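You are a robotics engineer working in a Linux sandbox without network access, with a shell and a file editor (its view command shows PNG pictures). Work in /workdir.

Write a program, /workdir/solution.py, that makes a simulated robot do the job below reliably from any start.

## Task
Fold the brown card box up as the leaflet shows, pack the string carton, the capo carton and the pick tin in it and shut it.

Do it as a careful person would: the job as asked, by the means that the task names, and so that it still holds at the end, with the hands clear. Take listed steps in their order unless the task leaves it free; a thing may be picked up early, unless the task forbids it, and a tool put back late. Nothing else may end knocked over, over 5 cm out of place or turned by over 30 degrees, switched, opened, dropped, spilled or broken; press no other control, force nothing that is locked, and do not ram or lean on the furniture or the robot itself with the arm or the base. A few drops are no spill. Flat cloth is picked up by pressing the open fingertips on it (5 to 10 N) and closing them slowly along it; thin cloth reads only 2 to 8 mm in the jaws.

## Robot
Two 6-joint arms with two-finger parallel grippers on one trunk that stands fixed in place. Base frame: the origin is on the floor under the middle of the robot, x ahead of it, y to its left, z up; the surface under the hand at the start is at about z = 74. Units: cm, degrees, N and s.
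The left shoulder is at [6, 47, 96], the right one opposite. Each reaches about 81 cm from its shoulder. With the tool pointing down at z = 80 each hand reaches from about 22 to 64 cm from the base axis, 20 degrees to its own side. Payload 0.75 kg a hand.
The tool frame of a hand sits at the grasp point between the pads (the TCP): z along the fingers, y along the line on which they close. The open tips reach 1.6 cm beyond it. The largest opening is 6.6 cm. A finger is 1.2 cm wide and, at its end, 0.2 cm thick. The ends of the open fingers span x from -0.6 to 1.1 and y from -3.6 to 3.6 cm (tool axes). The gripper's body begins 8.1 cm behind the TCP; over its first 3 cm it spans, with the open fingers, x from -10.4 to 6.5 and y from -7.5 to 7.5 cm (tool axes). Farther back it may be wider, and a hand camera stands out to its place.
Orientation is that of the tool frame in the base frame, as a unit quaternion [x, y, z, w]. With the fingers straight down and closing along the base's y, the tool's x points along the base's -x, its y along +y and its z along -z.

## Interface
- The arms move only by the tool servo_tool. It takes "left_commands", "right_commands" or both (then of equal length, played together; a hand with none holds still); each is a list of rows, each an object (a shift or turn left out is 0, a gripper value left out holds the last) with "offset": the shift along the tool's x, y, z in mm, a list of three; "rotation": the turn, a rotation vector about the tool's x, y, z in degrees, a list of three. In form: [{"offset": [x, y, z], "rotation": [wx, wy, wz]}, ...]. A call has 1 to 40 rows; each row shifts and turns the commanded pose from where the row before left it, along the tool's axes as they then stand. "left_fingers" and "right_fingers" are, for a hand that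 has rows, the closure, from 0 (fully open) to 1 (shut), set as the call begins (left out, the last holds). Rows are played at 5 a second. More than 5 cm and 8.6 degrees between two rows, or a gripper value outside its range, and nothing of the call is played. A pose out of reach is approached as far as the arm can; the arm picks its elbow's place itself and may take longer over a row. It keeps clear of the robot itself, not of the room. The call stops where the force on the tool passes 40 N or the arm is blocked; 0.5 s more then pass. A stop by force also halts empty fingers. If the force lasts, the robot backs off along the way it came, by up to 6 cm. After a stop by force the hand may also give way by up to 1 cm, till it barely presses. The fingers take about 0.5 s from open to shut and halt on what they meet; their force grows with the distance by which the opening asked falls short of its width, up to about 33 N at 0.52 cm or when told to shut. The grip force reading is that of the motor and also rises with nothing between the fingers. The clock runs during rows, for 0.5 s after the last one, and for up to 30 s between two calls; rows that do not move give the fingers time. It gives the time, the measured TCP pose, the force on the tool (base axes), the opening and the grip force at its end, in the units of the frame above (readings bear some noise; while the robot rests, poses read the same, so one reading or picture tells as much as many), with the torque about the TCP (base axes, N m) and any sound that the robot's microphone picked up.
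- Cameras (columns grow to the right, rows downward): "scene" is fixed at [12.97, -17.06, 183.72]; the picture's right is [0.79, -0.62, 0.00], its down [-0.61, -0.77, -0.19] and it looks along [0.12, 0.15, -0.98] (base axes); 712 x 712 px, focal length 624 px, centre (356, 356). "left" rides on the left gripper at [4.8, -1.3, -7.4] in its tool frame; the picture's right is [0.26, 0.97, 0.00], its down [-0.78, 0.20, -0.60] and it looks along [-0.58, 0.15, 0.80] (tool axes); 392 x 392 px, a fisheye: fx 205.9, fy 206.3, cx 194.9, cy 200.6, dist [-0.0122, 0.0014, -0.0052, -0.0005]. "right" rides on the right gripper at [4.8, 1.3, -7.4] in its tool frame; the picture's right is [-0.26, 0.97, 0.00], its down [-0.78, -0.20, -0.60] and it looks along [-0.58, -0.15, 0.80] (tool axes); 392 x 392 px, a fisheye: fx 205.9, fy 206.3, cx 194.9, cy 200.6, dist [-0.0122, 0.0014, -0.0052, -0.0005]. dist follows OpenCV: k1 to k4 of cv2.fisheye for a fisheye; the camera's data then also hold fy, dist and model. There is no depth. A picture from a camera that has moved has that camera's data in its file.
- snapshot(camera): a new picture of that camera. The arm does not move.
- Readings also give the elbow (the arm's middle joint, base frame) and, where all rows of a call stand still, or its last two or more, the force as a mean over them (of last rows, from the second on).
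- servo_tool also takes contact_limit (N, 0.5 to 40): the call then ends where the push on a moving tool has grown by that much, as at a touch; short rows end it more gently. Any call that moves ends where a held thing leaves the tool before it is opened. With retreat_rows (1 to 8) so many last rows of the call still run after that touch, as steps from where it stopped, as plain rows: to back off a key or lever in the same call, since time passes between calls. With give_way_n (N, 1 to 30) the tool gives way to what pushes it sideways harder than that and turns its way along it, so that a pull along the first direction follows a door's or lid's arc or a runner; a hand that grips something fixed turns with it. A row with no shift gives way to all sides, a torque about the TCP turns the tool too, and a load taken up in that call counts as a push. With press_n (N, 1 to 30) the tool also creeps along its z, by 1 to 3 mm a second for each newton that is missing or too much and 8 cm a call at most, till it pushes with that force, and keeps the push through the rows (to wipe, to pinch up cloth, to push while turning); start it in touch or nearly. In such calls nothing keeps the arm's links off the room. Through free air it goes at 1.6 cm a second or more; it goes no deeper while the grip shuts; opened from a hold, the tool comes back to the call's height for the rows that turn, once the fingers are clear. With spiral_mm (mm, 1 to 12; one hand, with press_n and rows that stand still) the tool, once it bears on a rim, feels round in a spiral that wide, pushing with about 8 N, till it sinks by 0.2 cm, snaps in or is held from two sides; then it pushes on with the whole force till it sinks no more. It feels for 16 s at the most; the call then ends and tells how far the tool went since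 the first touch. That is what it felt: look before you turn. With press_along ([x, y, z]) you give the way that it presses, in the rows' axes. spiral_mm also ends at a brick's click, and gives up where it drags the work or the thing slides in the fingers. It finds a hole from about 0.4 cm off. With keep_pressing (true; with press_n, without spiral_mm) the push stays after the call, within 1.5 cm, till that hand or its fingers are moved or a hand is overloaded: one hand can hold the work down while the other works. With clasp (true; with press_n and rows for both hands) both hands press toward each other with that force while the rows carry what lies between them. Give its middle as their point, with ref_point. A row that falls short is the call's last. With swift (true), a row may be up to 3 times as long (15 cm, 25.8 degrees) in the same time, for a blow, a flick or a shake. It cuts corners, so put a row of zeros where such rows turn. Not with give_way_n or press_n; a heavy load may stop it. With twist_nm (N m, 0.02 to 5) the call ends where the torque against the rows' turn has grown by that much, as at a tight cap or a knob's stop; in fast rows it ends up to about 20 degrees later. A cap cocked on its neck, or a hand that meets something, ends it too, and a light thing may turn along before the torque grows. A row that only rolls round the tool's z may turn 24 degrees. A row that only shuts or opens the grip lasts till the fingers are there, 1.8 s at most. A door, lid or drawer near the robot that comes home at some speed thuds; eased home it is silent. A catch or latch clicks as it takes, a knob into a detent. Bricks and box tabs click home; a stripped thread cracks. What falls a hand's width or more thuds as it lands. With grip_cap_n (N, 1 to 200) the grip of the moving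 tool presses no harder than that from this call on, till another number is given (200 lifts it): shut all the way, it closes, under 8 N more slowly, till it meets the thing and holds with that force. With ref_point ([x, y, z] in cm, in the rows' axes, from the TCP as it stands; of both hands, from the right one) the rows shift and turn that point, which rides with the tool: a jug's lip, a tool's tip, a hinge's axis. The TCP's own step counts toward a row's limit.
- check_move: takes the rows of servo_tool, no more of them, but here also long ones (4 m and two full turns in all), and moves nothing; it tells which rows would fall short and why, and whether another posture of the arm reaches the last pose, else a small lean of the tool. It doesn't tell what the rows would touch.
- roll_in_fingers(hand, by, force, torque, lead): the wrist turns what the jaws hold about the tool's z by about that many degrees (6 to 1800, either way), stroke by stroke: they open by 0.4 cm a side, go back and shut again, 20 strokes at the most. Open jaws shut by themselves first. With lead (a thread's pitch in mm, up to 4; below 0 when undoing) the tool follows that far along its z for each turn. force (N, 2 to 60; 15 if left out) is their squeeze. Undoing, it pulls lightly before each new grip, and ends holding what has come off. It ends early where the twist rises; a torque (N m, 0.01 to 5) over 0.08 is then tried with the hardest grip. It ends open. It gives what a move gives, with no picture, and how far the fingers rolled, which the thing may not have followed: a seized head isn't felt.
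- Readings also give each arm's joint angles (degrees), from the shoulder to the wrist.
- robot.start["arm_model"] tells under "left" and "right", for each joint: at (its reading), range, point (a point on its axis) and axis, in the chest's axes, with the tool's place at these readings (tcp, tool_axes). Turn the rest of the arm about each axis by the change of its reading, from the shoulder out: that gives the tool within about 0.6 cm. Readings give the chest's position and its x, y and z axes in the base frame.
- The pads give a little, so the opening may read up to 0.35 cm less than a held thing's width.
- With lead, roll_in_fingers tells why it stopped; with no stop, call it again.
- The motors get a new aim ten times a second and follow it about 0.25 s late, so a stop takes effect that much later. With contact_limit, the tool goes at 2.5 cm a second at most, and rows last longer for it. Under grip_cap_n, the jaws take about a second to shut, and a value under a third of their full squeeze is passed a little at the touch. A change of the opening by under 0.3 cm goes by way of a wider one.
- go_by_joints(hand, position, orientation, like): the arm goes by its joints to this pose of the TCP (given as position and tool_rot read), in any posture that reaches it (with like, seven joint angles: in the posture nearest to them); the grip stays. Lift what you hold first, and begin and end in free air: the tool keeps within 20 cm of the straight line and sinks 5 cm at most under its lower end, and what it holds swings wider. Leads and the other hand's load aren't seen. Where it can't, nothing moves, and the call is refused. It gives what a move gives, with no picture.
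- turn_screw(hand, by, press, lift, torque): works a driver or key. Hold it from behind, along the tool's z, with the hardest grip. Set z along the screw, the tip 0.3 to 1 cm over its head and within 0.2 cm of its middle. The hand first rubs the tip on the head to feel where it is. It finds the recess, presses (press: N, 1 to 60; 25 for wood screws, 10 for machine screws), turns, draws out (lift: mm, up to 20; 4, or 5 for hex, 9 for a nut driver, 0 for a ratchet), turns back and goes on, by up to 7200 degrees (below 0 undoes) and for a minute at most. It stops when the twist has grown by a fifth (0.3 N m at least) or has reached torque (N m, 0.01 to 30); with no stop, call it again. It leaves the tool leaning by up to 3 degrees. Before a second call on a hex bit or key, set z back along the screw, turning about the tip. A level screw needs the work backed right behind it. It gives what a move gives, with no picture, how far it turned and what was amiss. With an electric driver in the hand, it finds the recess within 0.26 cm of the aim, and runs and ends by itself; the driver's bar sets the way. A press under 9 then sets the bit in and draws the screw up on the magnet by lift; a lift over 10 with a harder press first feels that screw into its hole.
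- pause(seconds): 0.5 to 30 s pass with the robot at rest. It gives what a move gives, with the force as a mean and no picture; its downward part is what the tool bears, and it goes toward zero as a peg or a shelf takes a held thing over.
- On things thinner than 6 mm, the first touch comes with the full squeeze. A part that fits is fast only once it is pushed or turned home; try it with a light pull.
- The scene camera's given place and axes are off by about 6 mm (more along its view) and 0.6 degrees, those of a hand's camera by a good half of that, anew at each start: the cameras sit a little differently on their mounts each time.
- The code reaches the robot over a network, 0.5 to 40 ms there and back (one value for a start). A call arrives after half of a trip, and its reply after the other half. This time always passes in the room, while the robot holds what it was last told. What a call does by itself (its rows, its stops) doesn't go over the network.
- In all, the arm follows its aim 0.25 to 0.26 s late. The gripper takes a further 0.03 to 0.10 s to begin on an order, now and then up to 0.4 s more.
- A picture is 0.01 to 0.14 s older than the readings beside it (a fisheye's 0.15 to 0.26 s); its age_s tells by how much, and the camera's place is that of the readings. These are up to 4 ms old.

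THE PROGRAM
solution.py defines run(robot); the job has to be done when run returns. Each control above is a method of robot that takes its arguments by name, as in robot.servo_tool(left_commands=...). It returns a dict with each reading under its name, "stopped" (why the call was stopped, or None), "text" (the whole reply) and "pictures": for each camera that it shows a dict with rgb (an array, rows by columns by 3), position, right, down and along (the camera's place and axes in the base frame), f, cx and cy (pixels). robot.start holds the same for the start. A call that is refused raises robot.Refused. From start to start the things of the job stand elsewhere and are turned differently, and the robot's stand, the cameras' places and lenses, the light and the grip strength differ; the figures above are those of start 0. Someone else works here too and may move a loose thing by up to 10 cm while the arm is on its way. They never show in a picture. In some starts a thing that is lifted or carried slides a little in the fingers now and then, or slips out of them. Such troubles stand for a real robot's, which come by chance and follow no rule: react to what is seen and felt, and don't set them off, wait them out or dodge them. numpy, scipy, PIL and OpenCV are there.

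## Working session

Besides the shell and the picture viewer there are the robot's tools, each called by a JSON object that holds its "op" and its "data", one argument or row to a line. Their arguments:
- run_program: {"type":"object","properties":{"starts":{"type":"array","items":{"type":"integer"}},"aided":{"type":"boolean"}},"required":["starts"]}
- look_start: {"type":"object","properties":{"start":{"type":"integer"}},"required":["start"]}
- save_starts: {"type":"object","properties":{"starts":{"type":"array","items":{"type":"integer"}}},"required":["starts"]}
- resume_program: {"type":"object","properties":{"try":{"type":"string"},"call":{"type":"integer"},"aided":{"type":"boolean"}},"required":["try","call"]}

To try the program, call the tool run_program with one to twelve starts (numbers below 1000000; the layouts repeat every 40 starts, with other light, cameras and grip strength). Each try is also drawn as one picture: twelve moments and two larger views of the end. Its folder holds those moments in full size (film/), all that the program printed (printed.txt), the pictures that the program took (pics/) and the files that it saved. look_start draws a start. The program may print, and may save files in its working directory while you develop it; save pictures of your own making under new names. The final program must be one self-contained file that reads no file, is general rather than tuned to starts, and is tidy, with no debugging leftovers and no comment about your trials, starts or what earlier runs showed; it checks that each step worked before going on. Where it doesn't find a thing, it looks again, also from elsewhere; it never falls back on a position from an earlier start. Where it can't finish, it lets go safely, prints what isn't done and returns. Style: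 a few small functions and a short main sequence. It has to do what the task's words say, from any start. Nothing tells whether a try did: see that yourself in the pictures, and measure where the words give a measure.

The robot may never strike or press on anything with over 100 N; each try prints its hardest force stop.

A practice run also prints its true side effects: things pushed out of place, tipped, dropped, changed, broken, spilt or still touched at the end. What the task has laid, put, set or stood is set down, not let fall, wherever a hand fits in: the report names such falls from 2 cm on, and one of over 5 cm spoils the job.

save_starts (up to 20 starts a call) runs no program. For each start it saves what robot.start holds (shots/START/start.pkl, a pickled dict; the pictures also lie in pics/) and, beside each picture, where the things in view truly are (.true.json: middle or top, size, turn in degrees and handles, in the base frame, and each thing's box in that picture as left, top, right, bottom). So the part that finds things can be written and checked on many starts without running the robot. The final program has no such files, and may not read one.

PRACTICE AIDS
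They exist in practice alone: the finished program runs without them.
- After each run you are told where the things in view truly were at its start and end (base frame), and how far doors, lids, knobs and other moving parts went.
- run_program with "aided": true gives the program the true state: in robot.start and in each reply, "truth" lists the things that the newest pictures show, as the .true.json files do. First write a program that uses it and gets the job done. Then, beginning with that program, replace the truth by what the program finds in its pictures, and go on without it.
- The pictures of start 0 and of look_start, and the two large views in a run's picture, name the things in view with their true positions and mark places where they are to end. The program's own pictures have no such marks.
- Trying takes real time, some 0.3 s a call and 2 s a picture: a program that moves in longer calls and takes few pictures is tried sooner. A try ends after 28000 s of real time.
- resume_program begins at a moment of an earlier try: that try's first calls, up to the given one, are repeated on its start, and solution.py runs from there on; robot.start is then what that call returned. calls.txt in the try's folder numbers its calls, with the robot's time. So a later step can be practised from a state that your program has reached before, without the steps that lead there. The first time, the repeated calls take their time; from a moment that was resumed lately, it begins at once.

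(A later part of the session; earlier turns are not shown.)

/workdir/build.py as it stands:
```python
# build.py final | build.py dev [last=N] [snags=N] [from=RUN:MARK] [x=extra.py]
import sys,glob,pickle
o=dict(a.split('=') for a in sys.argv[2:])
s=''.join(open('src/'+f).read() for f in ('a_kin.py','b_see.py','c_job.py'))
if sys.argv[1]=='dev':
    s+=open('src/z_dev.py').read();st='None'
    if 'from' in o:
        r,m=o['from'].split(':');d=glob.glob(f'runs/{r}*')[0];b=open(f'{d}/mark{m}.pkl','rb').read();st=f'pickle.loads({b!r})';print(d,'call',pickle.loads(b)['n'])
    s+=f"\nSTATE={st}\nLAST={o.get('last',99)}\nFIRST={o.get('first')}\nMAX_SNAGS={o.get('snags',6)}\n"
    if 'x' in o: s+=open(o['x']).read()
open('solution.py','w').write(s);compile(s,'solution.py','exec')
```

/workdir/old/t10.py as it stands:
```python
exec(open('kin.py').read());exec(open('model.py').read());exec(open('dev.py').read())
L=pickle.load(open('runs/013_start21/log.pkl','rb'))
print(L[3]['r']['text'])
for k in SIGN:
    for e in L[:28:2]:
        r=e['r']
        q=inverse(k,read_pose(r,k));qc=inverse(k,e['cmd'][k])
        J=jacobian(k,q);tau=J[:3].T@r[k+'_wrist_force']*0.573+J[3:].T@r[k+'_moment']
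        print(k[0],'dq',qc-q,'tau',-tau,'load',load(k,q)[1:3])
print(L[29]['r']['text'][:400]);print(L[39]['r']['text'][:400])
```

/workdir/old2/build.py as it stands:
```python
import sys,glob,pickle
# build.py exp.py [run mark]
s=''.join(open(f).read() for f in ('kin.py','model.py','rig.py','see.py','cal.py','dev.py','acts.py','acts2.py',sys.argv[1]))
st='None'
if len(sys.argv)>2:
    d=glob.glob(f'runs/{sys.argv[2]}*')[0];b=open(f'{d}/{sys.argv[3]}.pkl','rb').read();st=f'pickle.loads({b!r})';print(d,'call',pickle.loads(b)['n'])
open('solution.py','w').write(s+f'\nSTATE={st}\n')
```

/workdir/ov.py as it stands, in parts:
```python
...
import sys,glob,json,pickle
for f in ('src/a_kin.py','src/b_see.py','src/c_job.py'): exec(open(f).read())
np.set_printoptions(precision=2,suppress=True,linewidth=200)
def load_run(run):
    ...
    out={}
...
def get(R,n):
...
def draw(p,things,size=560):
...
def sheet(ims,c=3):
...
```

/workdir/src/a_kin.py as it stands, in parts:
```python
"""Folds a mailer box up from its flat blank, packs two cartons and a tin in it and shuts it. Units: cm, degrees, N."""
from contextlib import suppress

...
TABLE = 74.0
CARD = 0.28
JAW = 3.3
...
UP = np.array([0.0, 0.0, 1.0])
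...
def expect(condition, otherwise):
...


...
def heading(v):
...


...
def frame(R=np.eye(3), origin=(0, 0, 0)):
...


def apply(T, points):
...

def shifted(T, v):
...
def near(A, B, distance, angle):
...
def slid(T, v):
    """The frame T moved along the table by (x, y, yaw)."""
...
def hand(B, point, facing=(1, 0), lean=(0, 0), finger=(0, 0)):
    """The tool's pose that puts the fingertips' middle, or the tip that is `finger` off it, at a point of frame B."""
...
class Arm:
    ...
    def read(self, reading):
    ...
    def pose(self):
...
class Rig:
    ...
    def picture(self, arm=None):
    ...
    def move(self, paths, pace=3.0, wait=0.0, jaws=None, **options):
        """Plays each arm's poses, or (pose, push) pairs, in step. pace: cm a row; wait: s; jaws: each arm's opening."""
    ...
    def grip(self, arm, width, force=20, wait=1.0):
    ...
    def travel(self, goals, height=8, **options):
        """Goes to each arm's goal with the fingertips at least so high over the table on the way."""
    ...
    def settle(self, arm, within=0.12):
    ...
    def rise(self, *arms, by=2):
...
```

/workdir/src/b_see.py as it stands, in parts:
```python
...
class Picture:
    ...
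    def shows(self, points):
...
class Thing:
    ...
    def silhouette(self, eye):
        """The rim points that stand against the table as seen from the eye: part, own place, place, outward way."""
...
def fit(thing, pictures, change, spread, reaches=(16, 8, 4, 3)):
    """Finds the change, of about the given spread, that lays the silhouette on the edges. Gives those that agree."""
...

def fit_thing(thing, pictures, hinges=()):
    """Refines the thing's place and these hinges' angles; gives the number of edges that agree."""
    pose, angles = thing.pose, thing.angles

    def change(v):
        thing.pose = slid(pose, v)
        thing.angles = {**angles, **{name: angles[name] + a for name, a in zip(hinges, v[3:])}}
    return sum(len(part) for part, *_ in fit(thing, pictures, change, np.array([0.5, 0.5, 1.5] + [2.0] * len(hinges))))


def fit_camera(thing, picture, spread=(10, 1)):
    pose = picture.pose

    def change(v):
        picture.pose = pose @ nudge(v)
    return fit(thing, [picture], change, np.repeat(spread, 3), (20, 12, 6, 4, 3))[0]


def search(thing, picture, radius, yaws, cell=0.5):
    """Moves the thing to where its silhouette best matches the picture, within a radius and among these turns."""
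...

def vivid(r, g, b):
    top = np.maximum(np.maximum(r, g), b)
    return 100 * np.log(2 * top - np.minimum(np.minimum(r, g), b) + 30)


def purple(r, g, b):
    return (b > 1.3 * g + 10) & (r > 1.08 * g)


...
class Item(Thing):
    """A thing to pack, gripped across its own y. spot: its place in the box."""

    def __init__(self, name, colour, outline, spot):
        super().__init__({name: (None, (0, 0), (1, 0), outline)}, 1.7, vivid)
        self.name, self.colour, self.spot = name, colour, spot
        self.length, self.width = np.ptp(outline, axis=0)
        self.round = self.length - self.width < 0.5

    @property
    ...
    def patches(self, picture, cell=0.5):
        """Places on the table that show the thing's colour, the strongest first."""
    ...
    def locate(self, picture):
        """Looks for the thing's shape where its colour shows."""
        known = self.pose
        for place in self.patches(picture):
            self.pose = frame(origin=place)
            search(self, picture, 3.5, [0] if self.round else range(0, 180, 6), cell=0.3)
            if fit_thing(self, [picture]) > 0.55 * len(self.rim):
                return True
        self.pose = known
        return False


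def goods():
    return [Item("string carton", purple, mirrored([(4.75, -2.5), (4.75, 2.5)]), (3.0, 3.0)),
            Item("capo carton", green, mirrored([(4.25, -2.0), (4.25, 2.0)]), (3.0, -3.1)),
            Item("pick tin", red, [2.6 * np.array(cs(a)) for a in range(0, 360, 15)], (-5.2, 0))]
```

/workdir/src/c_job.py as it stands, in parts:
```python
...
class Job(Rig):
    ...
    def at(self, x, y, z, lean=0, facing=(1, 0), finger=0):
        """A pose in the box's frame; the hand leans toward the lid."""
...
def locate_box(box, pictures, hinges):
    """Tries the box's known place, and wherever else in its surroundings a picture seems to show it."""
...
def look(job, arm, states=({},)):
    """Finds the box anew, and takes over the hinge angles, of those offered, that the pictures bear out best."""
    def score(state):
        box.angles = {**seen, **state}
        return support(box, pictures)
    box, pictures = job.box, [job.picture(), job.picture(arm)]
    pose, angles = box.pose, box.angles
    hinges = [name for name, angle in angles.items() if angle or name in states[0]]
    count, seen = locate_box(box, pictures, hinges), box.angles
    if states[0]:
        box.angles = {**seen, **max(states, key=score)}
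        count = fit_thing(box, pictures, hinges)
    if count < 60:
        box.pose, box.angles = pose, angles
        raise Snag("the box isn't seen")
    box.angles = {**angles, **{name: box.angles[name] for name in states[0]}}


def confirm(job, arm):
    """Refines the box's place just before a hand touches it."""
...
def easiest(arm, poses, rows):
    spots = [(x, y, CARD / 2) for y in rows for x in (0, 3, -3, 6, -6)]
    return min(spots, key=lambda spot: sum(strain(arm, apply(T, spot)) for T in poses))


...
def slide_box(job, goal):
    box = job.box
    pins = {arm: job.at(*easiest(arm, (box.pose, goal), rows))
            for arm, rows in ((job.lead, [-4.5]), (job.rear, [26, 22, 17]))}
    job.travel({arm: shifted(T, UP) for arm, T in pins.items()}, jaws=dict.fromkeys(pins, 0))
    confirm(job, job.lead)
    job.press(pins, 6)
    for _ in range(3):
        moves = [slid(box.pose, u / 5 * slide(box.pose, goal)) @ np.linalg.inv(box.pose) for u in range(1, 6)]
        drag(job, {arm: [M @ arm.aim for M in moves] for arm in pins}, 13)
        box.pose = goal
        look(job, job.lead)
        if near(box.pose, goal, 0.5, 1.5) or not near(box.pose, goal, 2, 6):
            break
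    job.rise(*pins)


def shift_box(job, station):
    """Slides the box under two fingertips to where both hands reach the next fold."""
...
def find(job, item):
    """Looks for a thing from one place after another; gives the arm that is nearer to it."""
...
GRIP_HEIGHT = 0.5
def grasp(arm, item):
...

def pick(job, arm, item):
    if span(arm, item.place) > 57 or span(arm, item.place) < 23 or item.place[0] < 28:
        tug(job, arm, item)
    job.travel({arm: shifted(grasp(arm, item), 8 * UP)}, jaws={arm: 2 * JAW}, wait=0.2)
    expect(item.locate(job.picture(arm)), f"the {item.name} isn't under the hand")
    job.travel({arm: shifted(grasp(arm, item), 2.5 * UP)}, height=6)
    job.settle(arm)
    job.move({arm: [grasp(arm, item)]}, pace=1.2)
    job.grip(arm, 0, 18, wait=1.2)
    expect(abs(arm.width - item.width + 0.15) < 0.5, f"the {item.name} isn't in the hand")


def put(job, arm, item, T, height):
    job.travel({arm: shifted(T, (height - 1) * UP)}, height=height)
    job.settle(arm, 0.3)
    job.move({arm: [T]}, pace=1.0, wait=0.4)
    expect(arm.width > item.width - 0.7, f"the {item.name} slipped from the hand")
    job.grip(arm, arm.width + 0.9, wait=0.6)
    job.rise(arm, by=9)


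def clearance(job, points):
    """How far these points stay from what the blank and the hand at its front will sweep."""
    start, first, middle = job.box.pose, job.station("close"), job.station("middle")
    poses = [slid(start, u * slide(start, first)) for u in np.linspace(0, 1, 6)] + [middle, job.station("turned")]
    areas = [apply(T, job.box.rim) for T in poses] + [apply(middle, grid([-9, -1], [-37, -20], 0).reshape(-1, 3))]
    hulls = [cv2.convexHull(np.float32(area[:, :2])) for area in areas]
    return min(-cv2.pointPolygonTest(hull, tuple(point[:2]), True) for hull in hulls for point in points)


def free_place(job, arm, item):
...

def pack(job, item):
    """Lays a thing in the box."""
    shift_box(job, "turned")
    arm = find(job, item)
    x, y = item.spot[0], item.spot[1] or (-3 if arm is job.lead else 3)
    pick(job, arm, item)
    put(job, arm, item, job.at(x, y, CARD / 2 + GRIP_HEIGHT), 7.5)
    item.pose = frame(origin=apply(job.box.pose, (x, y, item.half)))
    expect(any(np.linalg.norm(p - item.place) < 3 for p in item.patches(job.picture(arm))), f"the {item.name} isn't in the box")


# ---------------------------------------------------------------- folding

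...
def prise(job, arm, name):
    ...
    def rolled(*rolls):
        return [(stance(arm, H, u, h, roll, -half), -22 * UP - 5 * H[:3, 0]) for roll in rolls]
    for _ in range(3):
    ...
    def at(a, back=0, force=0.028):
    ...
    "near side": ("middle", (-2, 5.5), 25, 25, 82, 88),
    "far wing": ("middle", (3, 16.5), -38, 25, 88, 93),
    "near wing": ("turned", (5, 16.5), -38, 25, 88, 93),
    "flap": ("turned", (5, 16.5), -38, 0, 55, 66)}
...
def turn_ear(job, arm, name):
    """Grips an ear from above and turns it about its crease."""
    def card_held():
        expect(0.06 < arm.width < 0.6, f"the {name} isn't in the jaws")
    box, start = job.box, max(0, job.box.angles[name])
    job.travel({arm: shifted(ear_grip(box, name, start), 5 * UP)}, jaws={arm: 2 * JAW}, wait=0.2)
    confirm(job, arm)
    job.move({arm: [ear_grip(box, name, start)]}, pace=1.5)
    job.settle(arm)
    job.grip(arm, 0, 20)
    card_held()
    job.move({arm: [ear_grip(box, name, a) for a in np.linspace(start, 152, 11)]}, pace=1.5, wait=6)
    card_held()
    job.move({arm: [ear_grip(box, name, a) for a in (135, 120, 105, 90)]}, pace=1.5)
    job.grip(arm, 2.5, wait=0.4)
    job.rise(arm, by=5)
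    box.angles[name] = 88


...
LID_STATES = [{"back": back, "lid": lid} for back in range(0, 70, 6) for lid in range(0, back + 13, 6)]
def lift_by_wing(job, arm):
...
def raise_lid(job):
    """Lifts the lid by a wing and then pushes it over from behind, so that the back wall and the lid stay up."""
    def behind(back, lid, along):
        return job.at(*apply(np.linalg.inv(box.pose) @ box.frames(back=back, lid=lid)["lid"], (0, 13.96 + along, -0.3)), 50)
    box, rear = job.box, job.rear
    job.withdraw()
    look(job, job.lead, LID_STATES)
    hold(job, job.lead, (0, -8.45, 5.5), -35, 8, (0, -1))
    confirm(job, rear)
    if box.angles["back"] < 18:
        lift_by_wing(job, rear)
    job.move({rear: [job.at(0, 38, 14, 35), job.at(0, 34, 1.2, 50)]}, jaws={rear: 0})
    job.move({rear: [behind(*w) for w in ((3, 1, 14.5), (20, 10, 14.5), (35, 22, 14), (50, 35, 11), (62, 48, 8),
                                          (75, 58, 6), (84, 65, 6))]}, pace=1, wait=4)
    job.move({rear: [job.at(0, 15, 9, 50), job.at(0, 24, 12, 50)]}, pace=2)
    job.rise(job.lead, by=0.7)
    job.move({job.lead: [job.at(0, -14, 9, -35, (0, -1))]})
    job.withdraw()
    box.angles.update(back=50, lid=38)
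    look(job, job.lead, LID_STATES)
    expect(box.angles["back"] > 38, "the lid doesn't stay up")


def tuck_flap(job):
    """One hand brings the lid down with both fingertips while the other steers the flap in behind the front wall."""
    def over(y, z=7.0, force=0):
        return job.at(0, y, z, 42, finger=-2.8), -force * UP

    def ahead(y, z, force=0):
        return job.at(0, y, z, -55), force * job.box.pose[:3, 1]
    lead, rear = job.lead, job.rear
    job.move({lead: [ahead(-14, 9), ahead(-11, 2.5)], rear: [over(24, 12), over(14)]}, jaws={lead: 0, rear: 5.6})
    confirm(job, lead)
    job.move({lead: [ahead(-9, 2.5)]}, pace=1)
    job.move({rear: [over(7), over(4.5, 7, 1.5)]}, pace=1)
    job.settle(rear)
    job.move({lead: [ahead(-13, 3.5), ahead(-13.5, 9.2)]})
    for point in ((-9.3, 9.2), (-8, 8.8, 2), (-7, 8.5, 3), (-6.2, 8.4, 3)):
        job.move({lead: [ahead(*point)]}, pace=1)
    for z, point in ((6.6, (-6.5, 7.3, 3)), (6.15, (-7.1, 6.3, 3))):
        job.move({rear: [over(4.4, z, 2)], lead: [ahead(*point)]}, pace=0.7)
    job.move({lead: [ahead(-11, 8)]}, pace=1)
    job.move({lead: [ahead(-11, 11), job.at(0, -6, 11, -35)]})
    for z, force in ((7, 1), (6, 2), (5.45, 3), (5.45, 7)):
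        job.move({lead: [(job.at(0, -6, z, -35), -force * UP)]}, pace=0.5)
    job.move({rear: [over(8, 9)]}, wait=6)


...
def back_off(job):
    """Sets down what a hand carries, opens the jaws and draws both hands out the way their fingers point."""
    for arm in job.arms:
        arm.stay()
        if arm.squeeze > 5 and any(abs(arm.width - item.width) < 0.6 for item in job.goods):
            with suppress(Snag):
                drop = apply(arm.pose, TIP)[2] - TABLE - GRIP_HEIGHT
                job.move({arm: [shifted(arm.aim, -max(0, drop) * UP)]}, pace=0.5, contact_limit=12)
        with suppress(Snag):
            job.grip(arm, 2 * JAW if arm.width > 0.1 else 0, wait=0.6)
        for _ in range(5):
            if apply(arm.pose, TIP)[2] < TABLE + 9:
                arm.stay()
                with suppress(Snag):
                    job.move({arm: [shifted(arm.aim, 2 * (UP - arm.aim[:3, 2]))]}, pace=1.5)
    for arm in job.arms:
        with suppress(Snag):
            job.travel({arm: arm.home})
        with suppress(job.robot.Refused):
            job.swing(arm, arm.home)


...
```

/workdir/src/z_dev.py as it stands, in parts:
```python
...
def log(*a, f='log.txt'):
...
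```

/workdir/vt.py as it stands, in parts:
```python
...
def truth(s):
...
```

```bash
cd /workdir; python3 - <<'E'
s=open('src/c_job.py').read()
def rep(a,b,n=1):
    global s
    assert s.count(a)==n,(a,s.count(a)); s=s.replace(a,b)
rep('''    count, seen = locate_box(box, pictures, hinges), box.angles
    if states[0]:
        box.angles = {**seen, **max(states, key=score)}
        count = fit_thing(box, pictures, hinges)
''','''    for _ in range(3):
        before = box.pose
        count, seen = locate_box(box, pictures, hinges), box.angles
        if states[0]:
            box.angles = {**seen, **max(states, key=score)}
            count = fit_thing(box, pictures, hinges)
        if not states[0] or near(box.pose, before, 1, 3):
            break
''')
rep('for x in (0, 3, -3, 6, -6)]','for x in (3, 0, 6, -3, -6)]')
rep('-22 * UP - 5','-19 * UP - 5')
rep('(3, 16.5), -38','(2.5, 16), -38'); rep('(5, 16.5), -38','(2.5, 16), -38',2)
rep('''np.linspace(start, 152, 11)]''','''np.linspace(start, 152 if "front" in name else 156, 11)]''')
a=s.index('def put('); b=s.index('def clearance')
s=s[:a]+'''def held(arm, item):
    return abs(arm.width - item.width + 0.15) < 0.5


def put(job, arm, item, T, height):
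    job.travel({arm: shifted(T, (height - 1) * UP)}, height=height)
    job.settle(arm, 0.3)
    job.move({arm: [T]}, pace=1.0, wait=0.4)
    expect(held(arm, item), f"the {item.name} slipped from the hand")
    expect(near(arm.pose, T, 1, 5), f"something is in the way of the {item.name}")
    job.settle(arm, 0.3)
    job.grip(arm, arm.width + 0.9, wait=0.6)
    job.rise(arm, by=9)


@contextmanager
def carrying(job, arm, item):
    """Picks a thing up, and puts it back if what follows goes wrong."""
    pick(job, arm, item)
    try:
        yield
    except Snag:
        if held(arm, item):
            put(job, arm, item, grasp(arm, item), 7.5)
        raise


'''+s[b:]
rep('''expect(abs(arm.width - item.width + 0.15) < 0.5, f"the {item.name} isn't in the hand")''','''expect(held(arm, item), f"the {item.name} isn't in the hand")''')
rep('''            pick(job, arm, item)
            place = free_place(job, arm, item)
            put(job, arm, item, hand(frame(), (*place[:2], TABLE + GRIP_HEIGHT), (-1, 0)), 3.5)
''','''            with carrying(job, arm, item):
                place = free_place(job, arm, item)
                put(job, arm, item, hand(frame(), (*place[:2], TABLE + GRIP_HEIGHT), (-1, 0)), 3.5)
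''')
a=s.index('def pack('); b=s.index('# ---------------------------------------------------------------- folding')
s=s[:a]+'''def inside(box, point):
    return (np.abs(apply(np.linalg.inv(box.pose), point)[:2]) < (9.5, 8)).all()


def pack(job, item):
    """Lays a thing in the box. One that has slipped into it is taken up again, if the fingers have room."""
    def spot(z):
        end = 1 if arm is job.rear else -1
        return job.at(item.spot[0], 0.3 + end * item.spot[1], z, 0, (0, end))
    shift_box(job, "turned")
    box, arm = job.box, find(job, item)
    if inside(box, item.place) and not all(inside(box, apply(grasp(arm, item), (0, y, 0))) for y in (-5.2, 5.2)):
        return
    with carrying(job, arm, item):
        job.travel({arm: spot(7)}, height=7, wait=0.2)
        look(job, arm)
        put(job, arm, item, spot(CARD / 2 + GRIP_HEIGHT), 7)
    expect(any(inside(box, place) for place in item.patches(job.picture(arm))), f"the {item.name} isn't in the box")


'''+s[b:]
a=s.index('        if arm.squeeze > 5 and any'); b=s.index('        with suppress(Snag):\n            job.grip(arm, 2 * JAW if')
s=s[:a]+s[b:]
rep('"""Sets down what a hand carries, opens the jaws and draws','"""Opens the jaws and draws')
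rep('''        lift_by_wing(job, rear)
    job.move({rear: [job.at(0, 38, 14, 35), job.at''','''        lift_by_wing(job, rear)
        look(job, rear, LID_STATES)
        expect(box.angles["back"] > 12, "the back wall doesn't stay lifted")
    job.move({rear: [job.at(0, 38, 14, 35), job.at''')
rep("box.angles.update(back=50, lid=38)","box.angles.update(back=50, lid=28)")
rep('''    job.move({lead: [ahead(-13, 3.5), ahead(-13.5, 9.2)]})
    for point in ((-9.3, 9.2), (-8, 8.8, 2), (-7, 8.5, 3), (-6.2, 8.4, 3)):
        job.move({lead: [ahead(*point)]}, pace=1)
    for z, point in ((6.6, (-6.5, 7.3, 3)), (6.15, (-7.1, 6.3, 3))):
''','''    job.move({lead: [ahead(-14, 3.5), ahead(-14, 11)]}, wait=0.2)
    job.box.angles.update(back=90, lid=68)
    confirm(job, lead)
    for point in ((-9.7, 10.2), (-8.9, 9.3, 1), (-7.8, 8.65, 2), (-6.7, 8.45, 3)):
        job.move({lead: [ahead(*point)]}, pace=1)
    for z, point in ((6.6, (-6.4, 7.4, 3)), (6.15, (-6.7, 6.4, 3))):
''')
open('src/c_job.py','w').write(s)
s=open('src/a_kin.py').read(); rep('from contextlib import suppress','from contextlib import contextmanager, suppress'); open('src/a_kin.py','w').write(s)
s=open('src/b_see.py').read()
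rep('(3.0, 3.0))','(3.5, 2.3))');rep('(3.0, -3.1))','(-3.7, 2.7))');rep('(-5.2, 0))','(-2.4, 4.8))')
rep("spot: its place in the box.","spot: its x in the box, and its y toward the arm that brings it.")
open('src/b_see.py','w').write(s)
E
cat t10.py | head -30
cat > t13.py <<'E'
# items on brown: tint trial on run pictures
import sys
exec(open('ov.py').read().split("if __name__")[0])
def unbrown(r,g,b):
    top=np.maximum(np.maximum(r,g),b)
    return 100*np.log(np.maximum(2*top-np.minimum(np.minimum(r,g),b)-4*np.maximum(0,np.minimum(r,g)-b),0)+30)
for run,ns in (('064_start1',(461,467,468,469,470)),('064_start32',(485,487,488,518,520,521,545,547,548))):
    R=load_run(run)
    for n in ns:
        if n not in R: continue
        p,box,_=get(R,n);o=f'{run} {n} {R[n][1]} '
        for it in goods():
            for tint in (vivid,unbrown):
                it.tint=tint;ok=it.locate(p)
                o+=f'{it.name[:4]}/{tint.__name__[0]}:'+(f'{it.place[:2].round(1)}{heading(it.pose[:,0]):.0f} ' if ok else '- ')
        print(o)
E
python3 t13.py
```

```text
import time,sys
for f in ('src/a_kin.py','src/b_see.py'): exec(open(f).read())
from vt import truth,start
np.set_printoptions(precision=1,suppress=True,linewidth=200)
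t0=time.time()
for s in range(40):
    S=start(s);T=truth(s);o=f'{s:2d}'
    for it in goods():
        t=T[it.name];o+=' |'
        for c in ('scene','left' if t['centre'][1]>0 else 'right'):
            P=Picture(S['pictures'][c],camera_pose(S['pictures'][c]))
            if it.locate(P):
                e=np.linalg.norm(it.pose[:2,3]-t['centre'][:2]);a=(heading(it.pose[:,0])-t['yaw']+90)%180-90
                o+=f" {'**' if e>5 else ''}{e:.1f}"+('' if it.round else f"/{a:.0f}")+f"({fit_thing(it,[P])/len(it.rim):.2f})"
            else: o+=' -' if P.shows(np.array(t['centre'])) else ' out'
    print(o)
print(time.time()-t0)
064_start1 461 right stri/v:- stri/u:- capo/v:- capo/u:- pick/v:- pick/u:- 
064_start1 468 scene stri/v:[35.6 -2.5]6 stri/u:[35.6 -2.5]6 capo/v:[ 63.1 -31.3]103 capo/u:[ 63.1 -31.3]103 pick/v:- pick/u:- 
064_start1 469 left stri/v:[35.7 -3.9]8 stri/u:[35.7 -3.9]8 capo/v:- capo/u:- pick/v:[39.  40.9]0 pick/u:[39.  40.9]-0 
064_start32 485 right stri/v:[35.3 -2.6]6 stri/u:- capo/v:- capo/u:- pick/v:- pick/u:- 
064_start32 487 scene stri/v:- stri/u:- capo/v:[ 50.9 -41.5]-0 capo/u:[ 50.9 -41.5]-1 pick/v:[30.4 34.4]-0 pick/u:[30.4 34.4]0 
064_start32 488 left stri/v:[35.6 -4.3]7 stri/u:[35.5 -4.2]7 capo/v:- capo/u:- pick/v:[30.4 34.3]-0 pick/u:[30.4 34.3]0 
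064_start32 518 right stri/v:- stri/u:[34.8 -0.4]7 capo/v:- capo/u:- pick/v:- pick/u:- 
064_start32 520 scene stri/v:- stri/u:- capo/v:- capo/u:- pick/v:[30.4 34.4]-0 pick/u:[30.4 34.4]-0 
064_start32 521 left stri/v:- stri/u:- capo/v:[35.5  2.4]7 capo/u:[35.4  2.5]6 pick/v:- pick/u:- 
064_start32 545 left stri/v:- stri/u:- capo/v:- capo/u:- pick/v:- pick/u:- 
064_start32 547 scene stri/v:- stri/u:- capo/v:- capo/u:- pick/v:[43.1  4.4]-0 pick/u:[43.2  4.3]0 
064_start32 548 left stri/v:- stri/u:- capo/v:- capo/u:- pick/v:- pick/u:[43.3  3.5]-0 
```

```bash
cd /workdir; cat > t14.py <<'E'
exec(open('ov.py').read().split("if __name__")[0])
def unbrown(r,g,b):
    top=np.maximum(np.maximum(r,g),b)
    return 100*np.log(np.maximum(2*top-np.minimum(np.minimum(r,g),b)-4*np.maximum(0,np.minimum(r,g)-b),0)+30)
def bluish(r,g,b):
    return 250*(np.log(b+20)-np.log(g+20)+np.abs(np.log(r+20)-np.log(g+20)-0.15))
ims=[]
for run,n in (('064_start1',461),('064_start32',485),('064_start32',518),('064_start32',545)):
    p,box,_=get(load_run(run),n)
    ch=np.moveaxis(p.rgb,-1,0)
    row=[np.ascontiguousarray(p.cam['rgb'][...,::-1])]+[cv2.cvtColor(np.uint8(np.clip(t,0,255)),cv2.COLOR_GRAY2BGR) for t in (unbrown(*ch)-380,bluish(*ch)+128)]
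    ims.append(np.vstack([r[20:260,60:360] for r in row]))
cv2.imwrite('v/a.png',np.hstack(ims))
E
python3 t14.py
```

```text
(no output)
```

View /workdir/v/a.png

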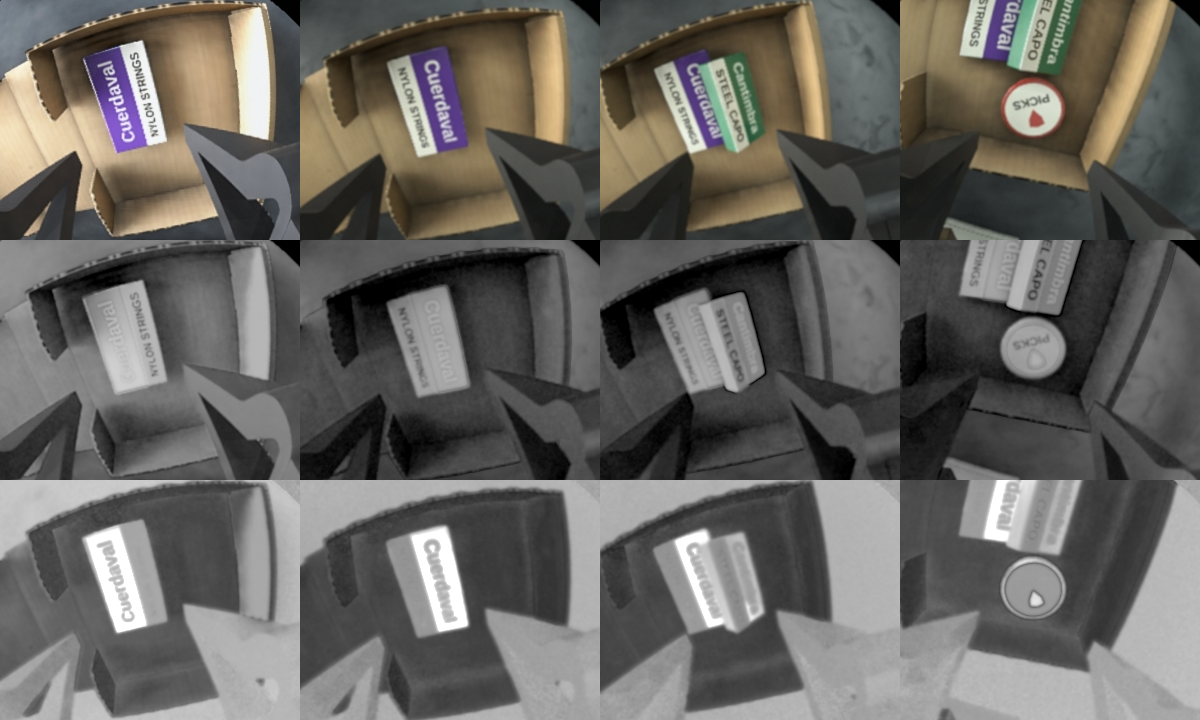

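```bash
cd /workdir; python3 - <<'E'
s=open('src/b_see.py').read()
s=s.replace("search(self, picture, 3.5, [0]","search(self, picture, 5.1, [0]")
open('src/b_see.py','w').write(s)
E
python3 t13.py; python3 t10.py > /tmp/v.txt; sed -i 's/^def vivid(r, g, b):/def vivid(r, g, b):/' src/b_see.py; python3 - <<'E'
s=open('src/b_see.py').read()
old=s[s.index('def vivid'):s.index('def purple')]
new='''def vivid(r, g, b):
    """High where a colour is bright or strong, but not the card's."""
    top, low = np.maximum(np.maximum(r, g), b), np.minimum(np.minimum(r, g), b)
    return 100 * np.log(np.maximum(2 * top - low - 4 * np.maximum(0, np.minimum(r, g) - b), 0) + 30)


'''
open('/tmp/b_old.py','w').write(s)
open('src/b_see.py','w').write(s.replace(old,new))
E
python3 t10.py > /tmp/u.txt; paste <(cut -c1-95 /tmp/v.txt | sed -E 's/\([0-9.]+\)//g') <(sed -E 's/\([0-9.]+\)//g' /tmp/u.txt) | expand -t 62
```

```text
064_start1 461 right stri/v:- stri/u:- capo/v:- capo/u:- pick/v:- pick/u:- 
064_start1 468 scene stri/v:[35.6 -2.5]6 stri/u:[35.6 -2.5]6 capo/v:[ 63.1 -31.3]103 capo/u:[ 63.1 -31.3]103 pick/v:- pick/u:- 
064_start1 469 left stri/v:[35.7 -3.9]7 stri/u:[35.7 -3.9]8 capo/v:- capo/u:- pick/v:[39.  40.9]0 pick/u:[39.  40.9]-0 
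064_start32 485 right stri/v:[35.3 -2.6]6 stri/u:- capo/v:- capo/u:- pick/v:- pick/u:- 
064_start32 487 scene stri/v:- stri/u:- capo/v:[ 50.9 -41.5]-0 capo/u:[ 50.9 -41.5]-1 pick/v:[30.4 34.4]-0 pick/u:[30.4 34.4]0 
064_start32 488 left stri/v:[35.6 -4.3]7 stri/u:[35.5 -4.2]7 capo/v:- capo/u:- pick/v:[30.4 34.3]-0 pick/u:[30.4 34.3]0 
064_start32 518 right stri/v:[34.7  1. ]6 stri/u:[34.8 -0.4]7 capo/v:- capo/u:- pick/v:- pick/u:- 
064_start32 520 scene stri/v:- stri/u:- capo/v:- capo/u:- pick/v:[30.4 34.4]-0 pick/u:[30.4 34.4]-0 
064_start32 521 left stri/v:- stri/u:- capo/v:[35.5  2.3]8 capo/u:[35.4  2.5]7 pick/v:- pick/u:- 
064_start32 545 left stri/v:- stri/u:- capo/v:- capo/u:- pick/v:- pick/u:- 
064_start32 547 scene stri/v:- stri/u:- capo/v:- capo/u:- pick/v:[43.1  4.4]-0 pick/u:[43.2  4.3]0 
064_start32 548 left stri/v:- stri/u:- capo/v:- capo/u:- pick/v:- pick/u:[43.3  3.5]-0 
 0 | 0.2/-0 3.5/-1 | 0.2/1 4.3/-0 | 0.5 3.8                    0 | 0.2/-0 3.5/-1 | 0.2/1 4.3/-0 | 0.5 3.8
 1 | - - | 1.1/-0 1.4/3 | 1.7 -                                1 | - - | 1.1/-0 1.3/3 | 1.7 -
 2 | 0.9/-1 0.3/1 | - 1.6/1 | 1.0 -                            2 | 0.9/-1 0.3/1 | - 1.6/1 | 1.0 -
 3 | - - | - - | 0.8 2.1                                       3 | - - | - - | 0.8 2.1
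 4 | 2.6/1 - | 2.1/0 3.1/-2 | - 1.4                            4 | 2.6/1 - | 2.1/0 3.1/-2 | - 1.4
 5 | 0.8/0 1.8/-2 | 0.9/1 - | 1.3 1.2                          5 | 0.8/1 1.8/-2 | 0.9/1 - | 1.3 1.2
 6 | - 1.1/-2 | - 1.0/-1 | 1.1 0.1                             6 | - 1.1/-2 | - 1.0/-1 | 1.1 0.1
 7 | - 1.1/-3 | - 0.2/-4 | 0.9 4.8                             7 | - 1.1/-3 | - 0.2/-4 | 0.9 4.8
 8 | 1.1/1 - | 1.2/1 2.9/8 | 2.2 1.9                           8 | 1.1/1 - | 1.2/1 2.9/8 | 2.2 1.9
 9 | 2.2/-1 2.3/1 | 2.2/1 0.9/3 | - -                          9 | 2.2/-1 2.3/1 | 2.2/1 0.9/4 | - -
10 | 0.9/0 - | 0.5/-0 1.2/1 | 0.6 2.5                         10 | 0.9/0 - | 0.5/-0 1.2/1 | 0.6 2.5
11 | 1.7/-1 - | 1.6/0 - | - 1.1                               11 | 1.7/-1 - | 1.6/1 - | - 1.1
12 | 1.6/0 0.9/-1 | - 1.8/-1 | 1.8 2.7                        12 | 1.6/0 0.9/-1 | - 1.8/-2 | 1.8 2.7
13 | - - | - - | 0.8 1.2                                      13 | - - | - - | 0.8 1.2
14 | 1.6/-0 2.1/-0 | 2.4/1 1.7/0 | 0.9 1.8                    14 | 1.6/0 2.1/-0 | 1.4/1 1.7/0 | 0.9 1.8
15 | - - | - 1.8/1 | 0.2 1.6                                  15 | - - | - 1.8/2 | 0.2 1.6
16 | 1.0/-0 - | 0.6/-0 - | 0.9 -                              16 | 1.0/-0 - | 0.6/-0 - | 0.9 -
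17 | 1.3/-0 1.9/2 | 1.6/1 0.7/3 | 1.2 -                       17 | 1.3/-0 1.9/3 | 1.6/1 0.7/3 | 1.2 -
18 | - - | - 1.1/2 | 1.8 -                                    18 | - - | - 1.1/2 | 1.8 -
19 | 1.1/1 1.3/1 | 1.1/1 - | 1.7 3.4                          19 | 1.1/1 1.3/1 | 1.1/1 - | 1.7 3.5
20 | 1.1/1 - | 1.4/-0 1.9/-4 | - 3.2                          20 | 1.1/1 - | 1.4/-0 1.9/-4 | - 3.2
21 | 0.8/-0 - | 1.1/-1 0.9/3 | 4.2 1.3                        21 | 0.8/-0 - | 1.1/-1 0.8/3 | 4.1 1.4
22 | 1.7/-0 - | 1.9/0 2.4/2 | 1.9 **5.1                       22 | 1.7/-0 - | 1.9/0 2.4/2 | 1.9 **5.1
23 | 0.9/0 - | 0.6/1 - | 1.0 1.9                              23 | 0.9/0 - | 0.6/1 - | 1.0 1.9
24 | 1.2/1 - | 1.0/0 3.7/-5 | - 3.0                           24 | 1.2/1 - | 1.0/0 3.7/-5 | - 2.9
25 | 2.3/0 2.0/-5 | - 2.4/-5 | 0.7 -                          25 | 2.3/0 2.0/-5 | - 2.4/-6 | 0.7 -
26 | - - | - 1.7/-4 | - -                                     26 | - - | - 1.7/-4 | - -
27 | - - | 1.2/2 - | 0.8 0.2                                  27 | - - | 1.2/2 - | 0.8 0.2
28 | 1.1/-0 - | - 1.3/2 | 0.3 1.7                             28 | 1.1/-0 - | - 1.3/2 | 0.3 1.7
29 | 1.0/-1 3.4/1 | 1.6/0 out | 1.5 0.5                       29 | 1.1/-1 3.3/1 | 1.6/-0 out | 1.5 0.5
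30 | 1.0/1 1.5/1 | 1.0/0 1.4/2 | 0.9 1.3                      30 | 1.0/1 1.5/1 | 1.0/0 1.3/2 | 0.9 1.3
31 | - 3.0/-2 | - - | 0.9 0.7                                 31 | - 3.0/-2 | - - | 0.9 0.7
32 | 1.5/-0 - | 2.2/1 1.5/1 | 2.2 0.2                         32 | 1.5/-0 - | 2.1/0 1.5/1 | 2.2 0.2
33 | 1.3/0 1.5/2 | 1.1/2 2.3/1 | 1.5 -                        33 | 1.3/-0 1.5/2 | - 2.3/1 | 1.5 -
34 | - 1.4/8 | - 3.4/6 | 2.1 1.0                              34 | - 1.5/8 | - 3.4/6 | 2.1 1.0
35 | 2.4/-0 2.1/-1 | - 1.3/-1 | 1.5 -                         35 | 2.4/-0 2.1/-1 | - 1.2/-1 | 1.5 -
36 | 1.0/0 2.4/3 | - 2.2/2 | 0.6 2.5                          36 | 1.0/0 2.4/2 | - - | 0.6 2.5
37 | 1.4/-0 1.9/-2 | - - | - 3.2                              37 | 1.4/-0 1.9/-2 | - - | - 3.2
38 | 1.5/0 - | - - | 1.4 -                                    38 | 1.5/0 - | - - | 1.4 -
39 | - 1.2/1 | - 1.2/1 | 0.5 0.9                              39 | - 1.2/1 | - 1.2/1 | 0.5 0.9
45.06062054634094                                             48.4089674949646
```

```bash
cd /workdir; cat > t14.py <<'E'
exec(open('ov.py').read().split("if __name__")[0])
ims=[]
for run,n,k in (('064_start1',461,0),('064_start32',485,0),('064_start32',545,2)):
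    p,box,_=get(load_run(run),n);it=goods()[k]
    P=it.patches(p);print(P)
    it.pose=frame(origin=P[0]);search(it,p,5.1,[0] if it.round else range(0,180,6),cell=0.3);print(it.place,heading(it.pose[:,0]),end=' ')
    print(fit_thing(it,[p])/len(it.rim),it.place,len(it.silhouette(p.eye)[0])/len(it.rim))
    ims.append(draw(p,[it],400))
sheet(ims)
E
python3 t14.py
```

```text
[[38.5  -3.   74.85]]
[35.5  -2.4  74.85] 6.000000000000001 0.5 [35.38 -2.26 74.85] 1.0
[[38.   -1.   74.85]
 [32.5  -2.   74.85]]
[35.3  -2.8  74.85] 6.000000000000001 0.46551724137931033 [35.28 -2.73 74.85] 1.0
[[44.5   4.5  74.85]]
[43.3   4.2  74.85] 0.0 0.375 [43.32  4.38 74.85] 1.0
```

View /workdir/v/a.png

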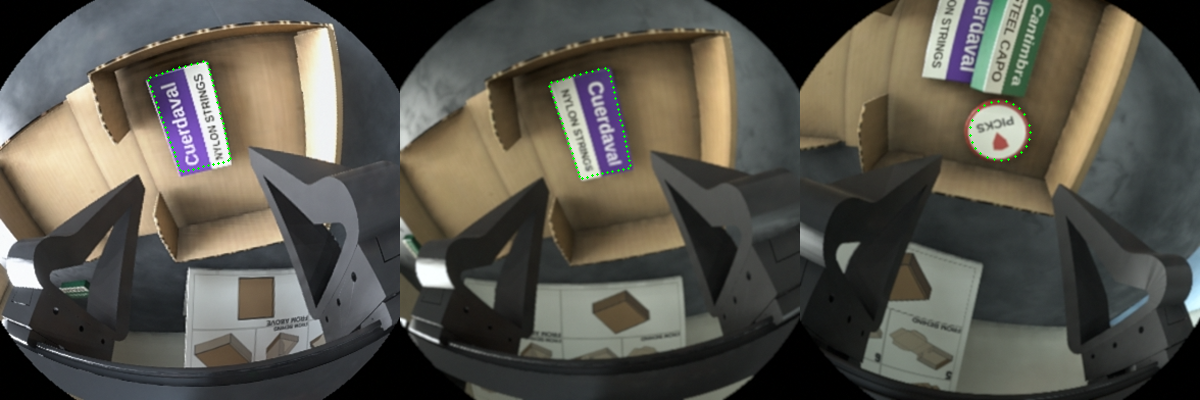

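```bash
cd /workdir; python3 - <<'E'
s=open('src/b_see.py').read()
old=s[s.index("        for place in self.patches(picture):"):s.index("        self.pose = known")]
new='''        for place in self.patches(picture):
            self.pose = frame(origin=place)
            search(self, picture, 5.1, [0] if self.round else range(0, 180, 6), cell=0.3)
            for _ in ("on the table", "on the card"):
                if fit_thing(self, [picture]) > 0.55 * len(self.rim):
                    return True
                self.pose = shifted(self.pose, CARD * UP)
'''
s=s.replace(old,new).replace('for _ in ("on the table", "on the card"):','for _ in range(2):').replace('''"""Looks for the thing's shape where its colour shows."""''','''"""Looks for the thing's shape where its colour shows, lying on the table or on the card."""''')
open('src/b_see.py','w').write(s)
E
sed -i 's/for tint in (vivid,unbrown)/for tint in (vivid,)/' t13.py; python3 t13.py
python3 build.py dev snags=3 from=064_start1:9
```

```text
064_start1 461 right stri/v:- capo/v:- pick/v:- 
064_start1 468 scene stri/v:[35.6 -2.5]6 capo/v:[ 63.1 -31.3]103 pick/v:- 
064_start1 469 left stri/v:[35.7 -3.9]8 capo/v:- pick/v:[39.  40.9]-0 
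064_start32 485 right stri/v:[35.3 -2.6]6 capo/v:- pick/v:- 
064_start32 487 scene stri/v:[35.3 -2.5]2 capo/v:[ 50.9 -41.5]-1 pick/v:[30.4 34.4]0 
064_start32 488 left stri/v:[35.5 -4.2]7 capo/v:- pick/v:[30.4 34.3]0 
064_start32 518 right stri/v:[34.8 -0.4]7 capo/v:- pick/v:- 
064_start32 520 scene stri/v:- capo/v:- pick/v:[30.4 34.4]-0 
064_start32 521 left stri/v:- capo/v:[35.4  2.5]7 pick/v:- 
064_start32 545 left stri/v:- capo/v:- pick/v:- 
064_start32 547 scene stri/v:- capo/v:- pick/v:[43.2  4.3]0 
064_start32 548 left stri/v:- capo/v:- pick/v:[43.3  3.5]-0 
runs/064_start1 call 444
```

```bash
cd /workdir; python3 - <<'E'
from vt import truth
for s in (0,1,7,32):
    T=truth(s);print([ (k,T[k].get('size')) for k in ('string carton','capo carton','pick tin')])
E
python3 - <<'E'
s=open('/workdir/src/b_see.py').read()
old=s[s.index("            for _ in range(2):"):s.index("        self.pose = known")]
new='''            if fit_thing(self, [picture], lift=0.3) > 0.55 * len(self.rim):
                return True
'''
s=s.replace(old,new)
old=s[s.index("def fit_thing"):s.index("def fit_camera")]
new='''def fit_thing(thing, pictures, hinges=(), lift=0.0):
    """Refines the thing's place, these hinges' angles and, by about lift, its height; gives the edges that agree."""
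    pose, angles = thing.pose, thing.angles

    def change(v):
        thing.pose = shifted(slid(pose, v), lift * v[3] * UP)
        thing.angles = {**angles, **{name: angles[name] + a for name, a in zip(hinges, v[4:])}}
    spread = np.array([0.5, 0.5, 1.5, 1.0] + [2.0] * len(hinges))
    return sum(len(part) for part, *_ in fit(thing, pictures, change, spread))


'''
s=s.replace(old,new).replace(", lying on the table or on the card","")
open('/workdir/src/b_see.py','w').write(s)
E
sed -i 's/it.place\[:2\].round(1)/it.place.round(1)/' t13.py; python3 t13.py; python3 t10.py | sed -E 's/\([0-9.]+\)//g' | paste - - | expand -t 60
```

```text
[('string carton', [9.5, 5.0, 1.7]), ('capo carton', [8.5, 4.0, 1.7]), ('pick tin', [5.2, 5.2, 1.7])]
[('string carton', [9.5, 5.0, 1.7]), ('capo carton', [8.5, 4.0, 1.7]), ('pick tin', [5.2, 5.2, 1.7])]
[('string carton', [9.5, 5.0, 1.7]), ('capo carton', [8.5, 4.0, 1.7]), ('pick tin', [5.2, 5.2, 1.7])]
[('string carton', [9.5, 5.0, 1.7]), ('capo carton', [8.5, 4.0, 1.7]), ('pick tin', [5.2, 5.2, 1.7])]
064_start1 461 right stri/v:[35.4 -2.3 76.1]6 capo/v:[ 82.3 -50.3  65.7]104 pick/v:- 
064_start1 468 scene stri/v:[35.6 -2.5 74.8]6 capo/v:[ 63.1 -31.3  74.8]103 pick/v:- 
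064_start1 469 left stri/v:[35.6 -3.2 75.7]7 capo/v:- pick/v:[39.  40.8 74.9]0 
064_start32 485 right stri/v:[35.1 -2.5 76. ]6 capo/v:- pick/v:- 
064_start32 487 scene stri/v:- capo/v:[ 50.9 -41.4  74.8]-1 pick/v:[30.4 34.4 74.8]-0 
064_start32 488 left stri/v:[35.5 -4.2 74.9]7 capo/v:- pick/v:[30.4 34.3 75. ]-0 
064_start32 518 right stri/v:[34.8 -0.2 75.4]7 capo/v:[35.1  3.4 76. ]7 pick/v:- 
064_start32 520 scene stri/v:[40.8 12.1 67.1]93 capo/v:[33.6 -1.7 78.7]6 pick/v:[30.4 34.4 74.8]0 
064_start32 521 left stri/v:- capo/v:[35.   3.5 76.5]7 pick/v:- 
064_start32 545 left stri/v:[37.8  0.4 73. ]94 capo/v:[35.8  2.5 76.2]6 pick/v:[43.   4.  76.2]0 
064_start32 547 scene stri/v:- capo/v:- pick/v:[43.2  4.3 74.9]0 
064_start32 548 left stri/v:- capo/v:- pick/v:[43.5  3.3 74.5]-0 
 0 | 0.8/-0 **10.1/-3 | 0.5/1 4.2/-0 | 0.5 2.2               1 | 4.0/-0 2.0/5 | 1.1/-0 1.3/3 | 1.7 -
 2 | 1.0/-1 0.6/2 | - 1.6/1 | 1.0 -                          3 | - 4.5/3 | - **10.9/6 | 0.8 1.4
 4 | 2.0/1 - | 2.1/0 1.5/-2 | - 1.5                          5 | 0.8/1 1.8/-2 | 0.9/1 2.4/-2 | 1.3 1.2
 6 | - 1.1/-2 | - 0.8/-1 | 1.1 0.5                           7 | - 1.0/-3 | - 0.2/-3 | 0.9 4.8
 8 | 1.1/1 - | 1.2/1 1.2/7 | 2.0 1.9                         9 | 2.2/-1 2.8/2 | 2.2/1 0.8/4 | - -
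10 | 2.6/0 **6.0/2 | 0.5/-0 0.8/1 | 0.6 2.5                 11 | 1.9/-0 **8.5/3 | 1.6/0 - | - 1.1
12 | 1.2/0 0.9/-1 | - 2.0/-2 | 1.8 2.7                      13 | - - | - - | 0.8 1.2
14 | 1.5/0 2.1/-0 | 1.5/1 1.6/0 | 0.9 1.8                   15 | - - | - 1.7/2 | 0.2 1.6
16 | 1.0/-0 - | 1.2/-0 - | 0.9 -                            17 | 1.3/0 2.7/3 | 1.6/1 1.0/2 | 1.2 2.6
18 | - - | - 1.1/2 | 1.8 1.6                                19 | 1.1/1 1.4/1 | 1.1/1 **8.9/0 | 1.7 2.6
20 | 0.9/-0 - | 3.7/-0 1.7/-4 | - 3.2                       21 | 0.3/-1 - | 1.2/-1 2.0/3 | 4.1 1.3
22 | 2.9/-0 3.2/3 | 1.9/0 2.3/4 | 1.9 4.4                   23 | 2.6/0 - | 0.7/1 1.8/0 | 1.0 1.8
24 | 1.2/1 4.4/-5 | 1.0/0 3.6/-5 | - 2.9                    25 | **6.0/0 2.0/-5 | - 2.3/-6 | 0.7 2.2
26 | - - | 3.0/-0 1.7/-4 | - -                              27 | - 1.1/0 | 1.2/2 **14.0/27 | 0.8 0.2
28 | 1.1/-0 - | - 1.3/2 | 0.3 1.5                           29 | 1.1/-1 2.7/1 | 1.6/-0 **18.4/-64 | 1.5 0.5
30 | 1.0/1 1.5/1 | 1.0/1 1.3/2 | 0.9 1.4                    31 | **17.8/0 3.1/-3 | - - | 0.9 0.7
32 | 1.1/-0 - | 1.1/0 1.4/1 | 2.1 0.2                       33 | 1.3/-0 1.3/0 | 1.9/0 2.2/1 | 1.5 -
34 | - 1.5/8 | - 4.7/5 | 2.1 1.0                            35 | 4.9/-1 2.2/-1 | **7.1/-0 1.1/-1 | 1.5 -
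36 | 1.0/0 2.0/3 | - 1.9/2 | 0.6 2.0                        37 | 1.4/-0 1.9/-2 | - **6.6/-2 | - 3.2
38 | 1.5/0 1.9/0 | - - | 1.4 -                              39 | - 1.2/1 | - 1.2/1 | 0.5 1.1
61.65065383911133                                           
```

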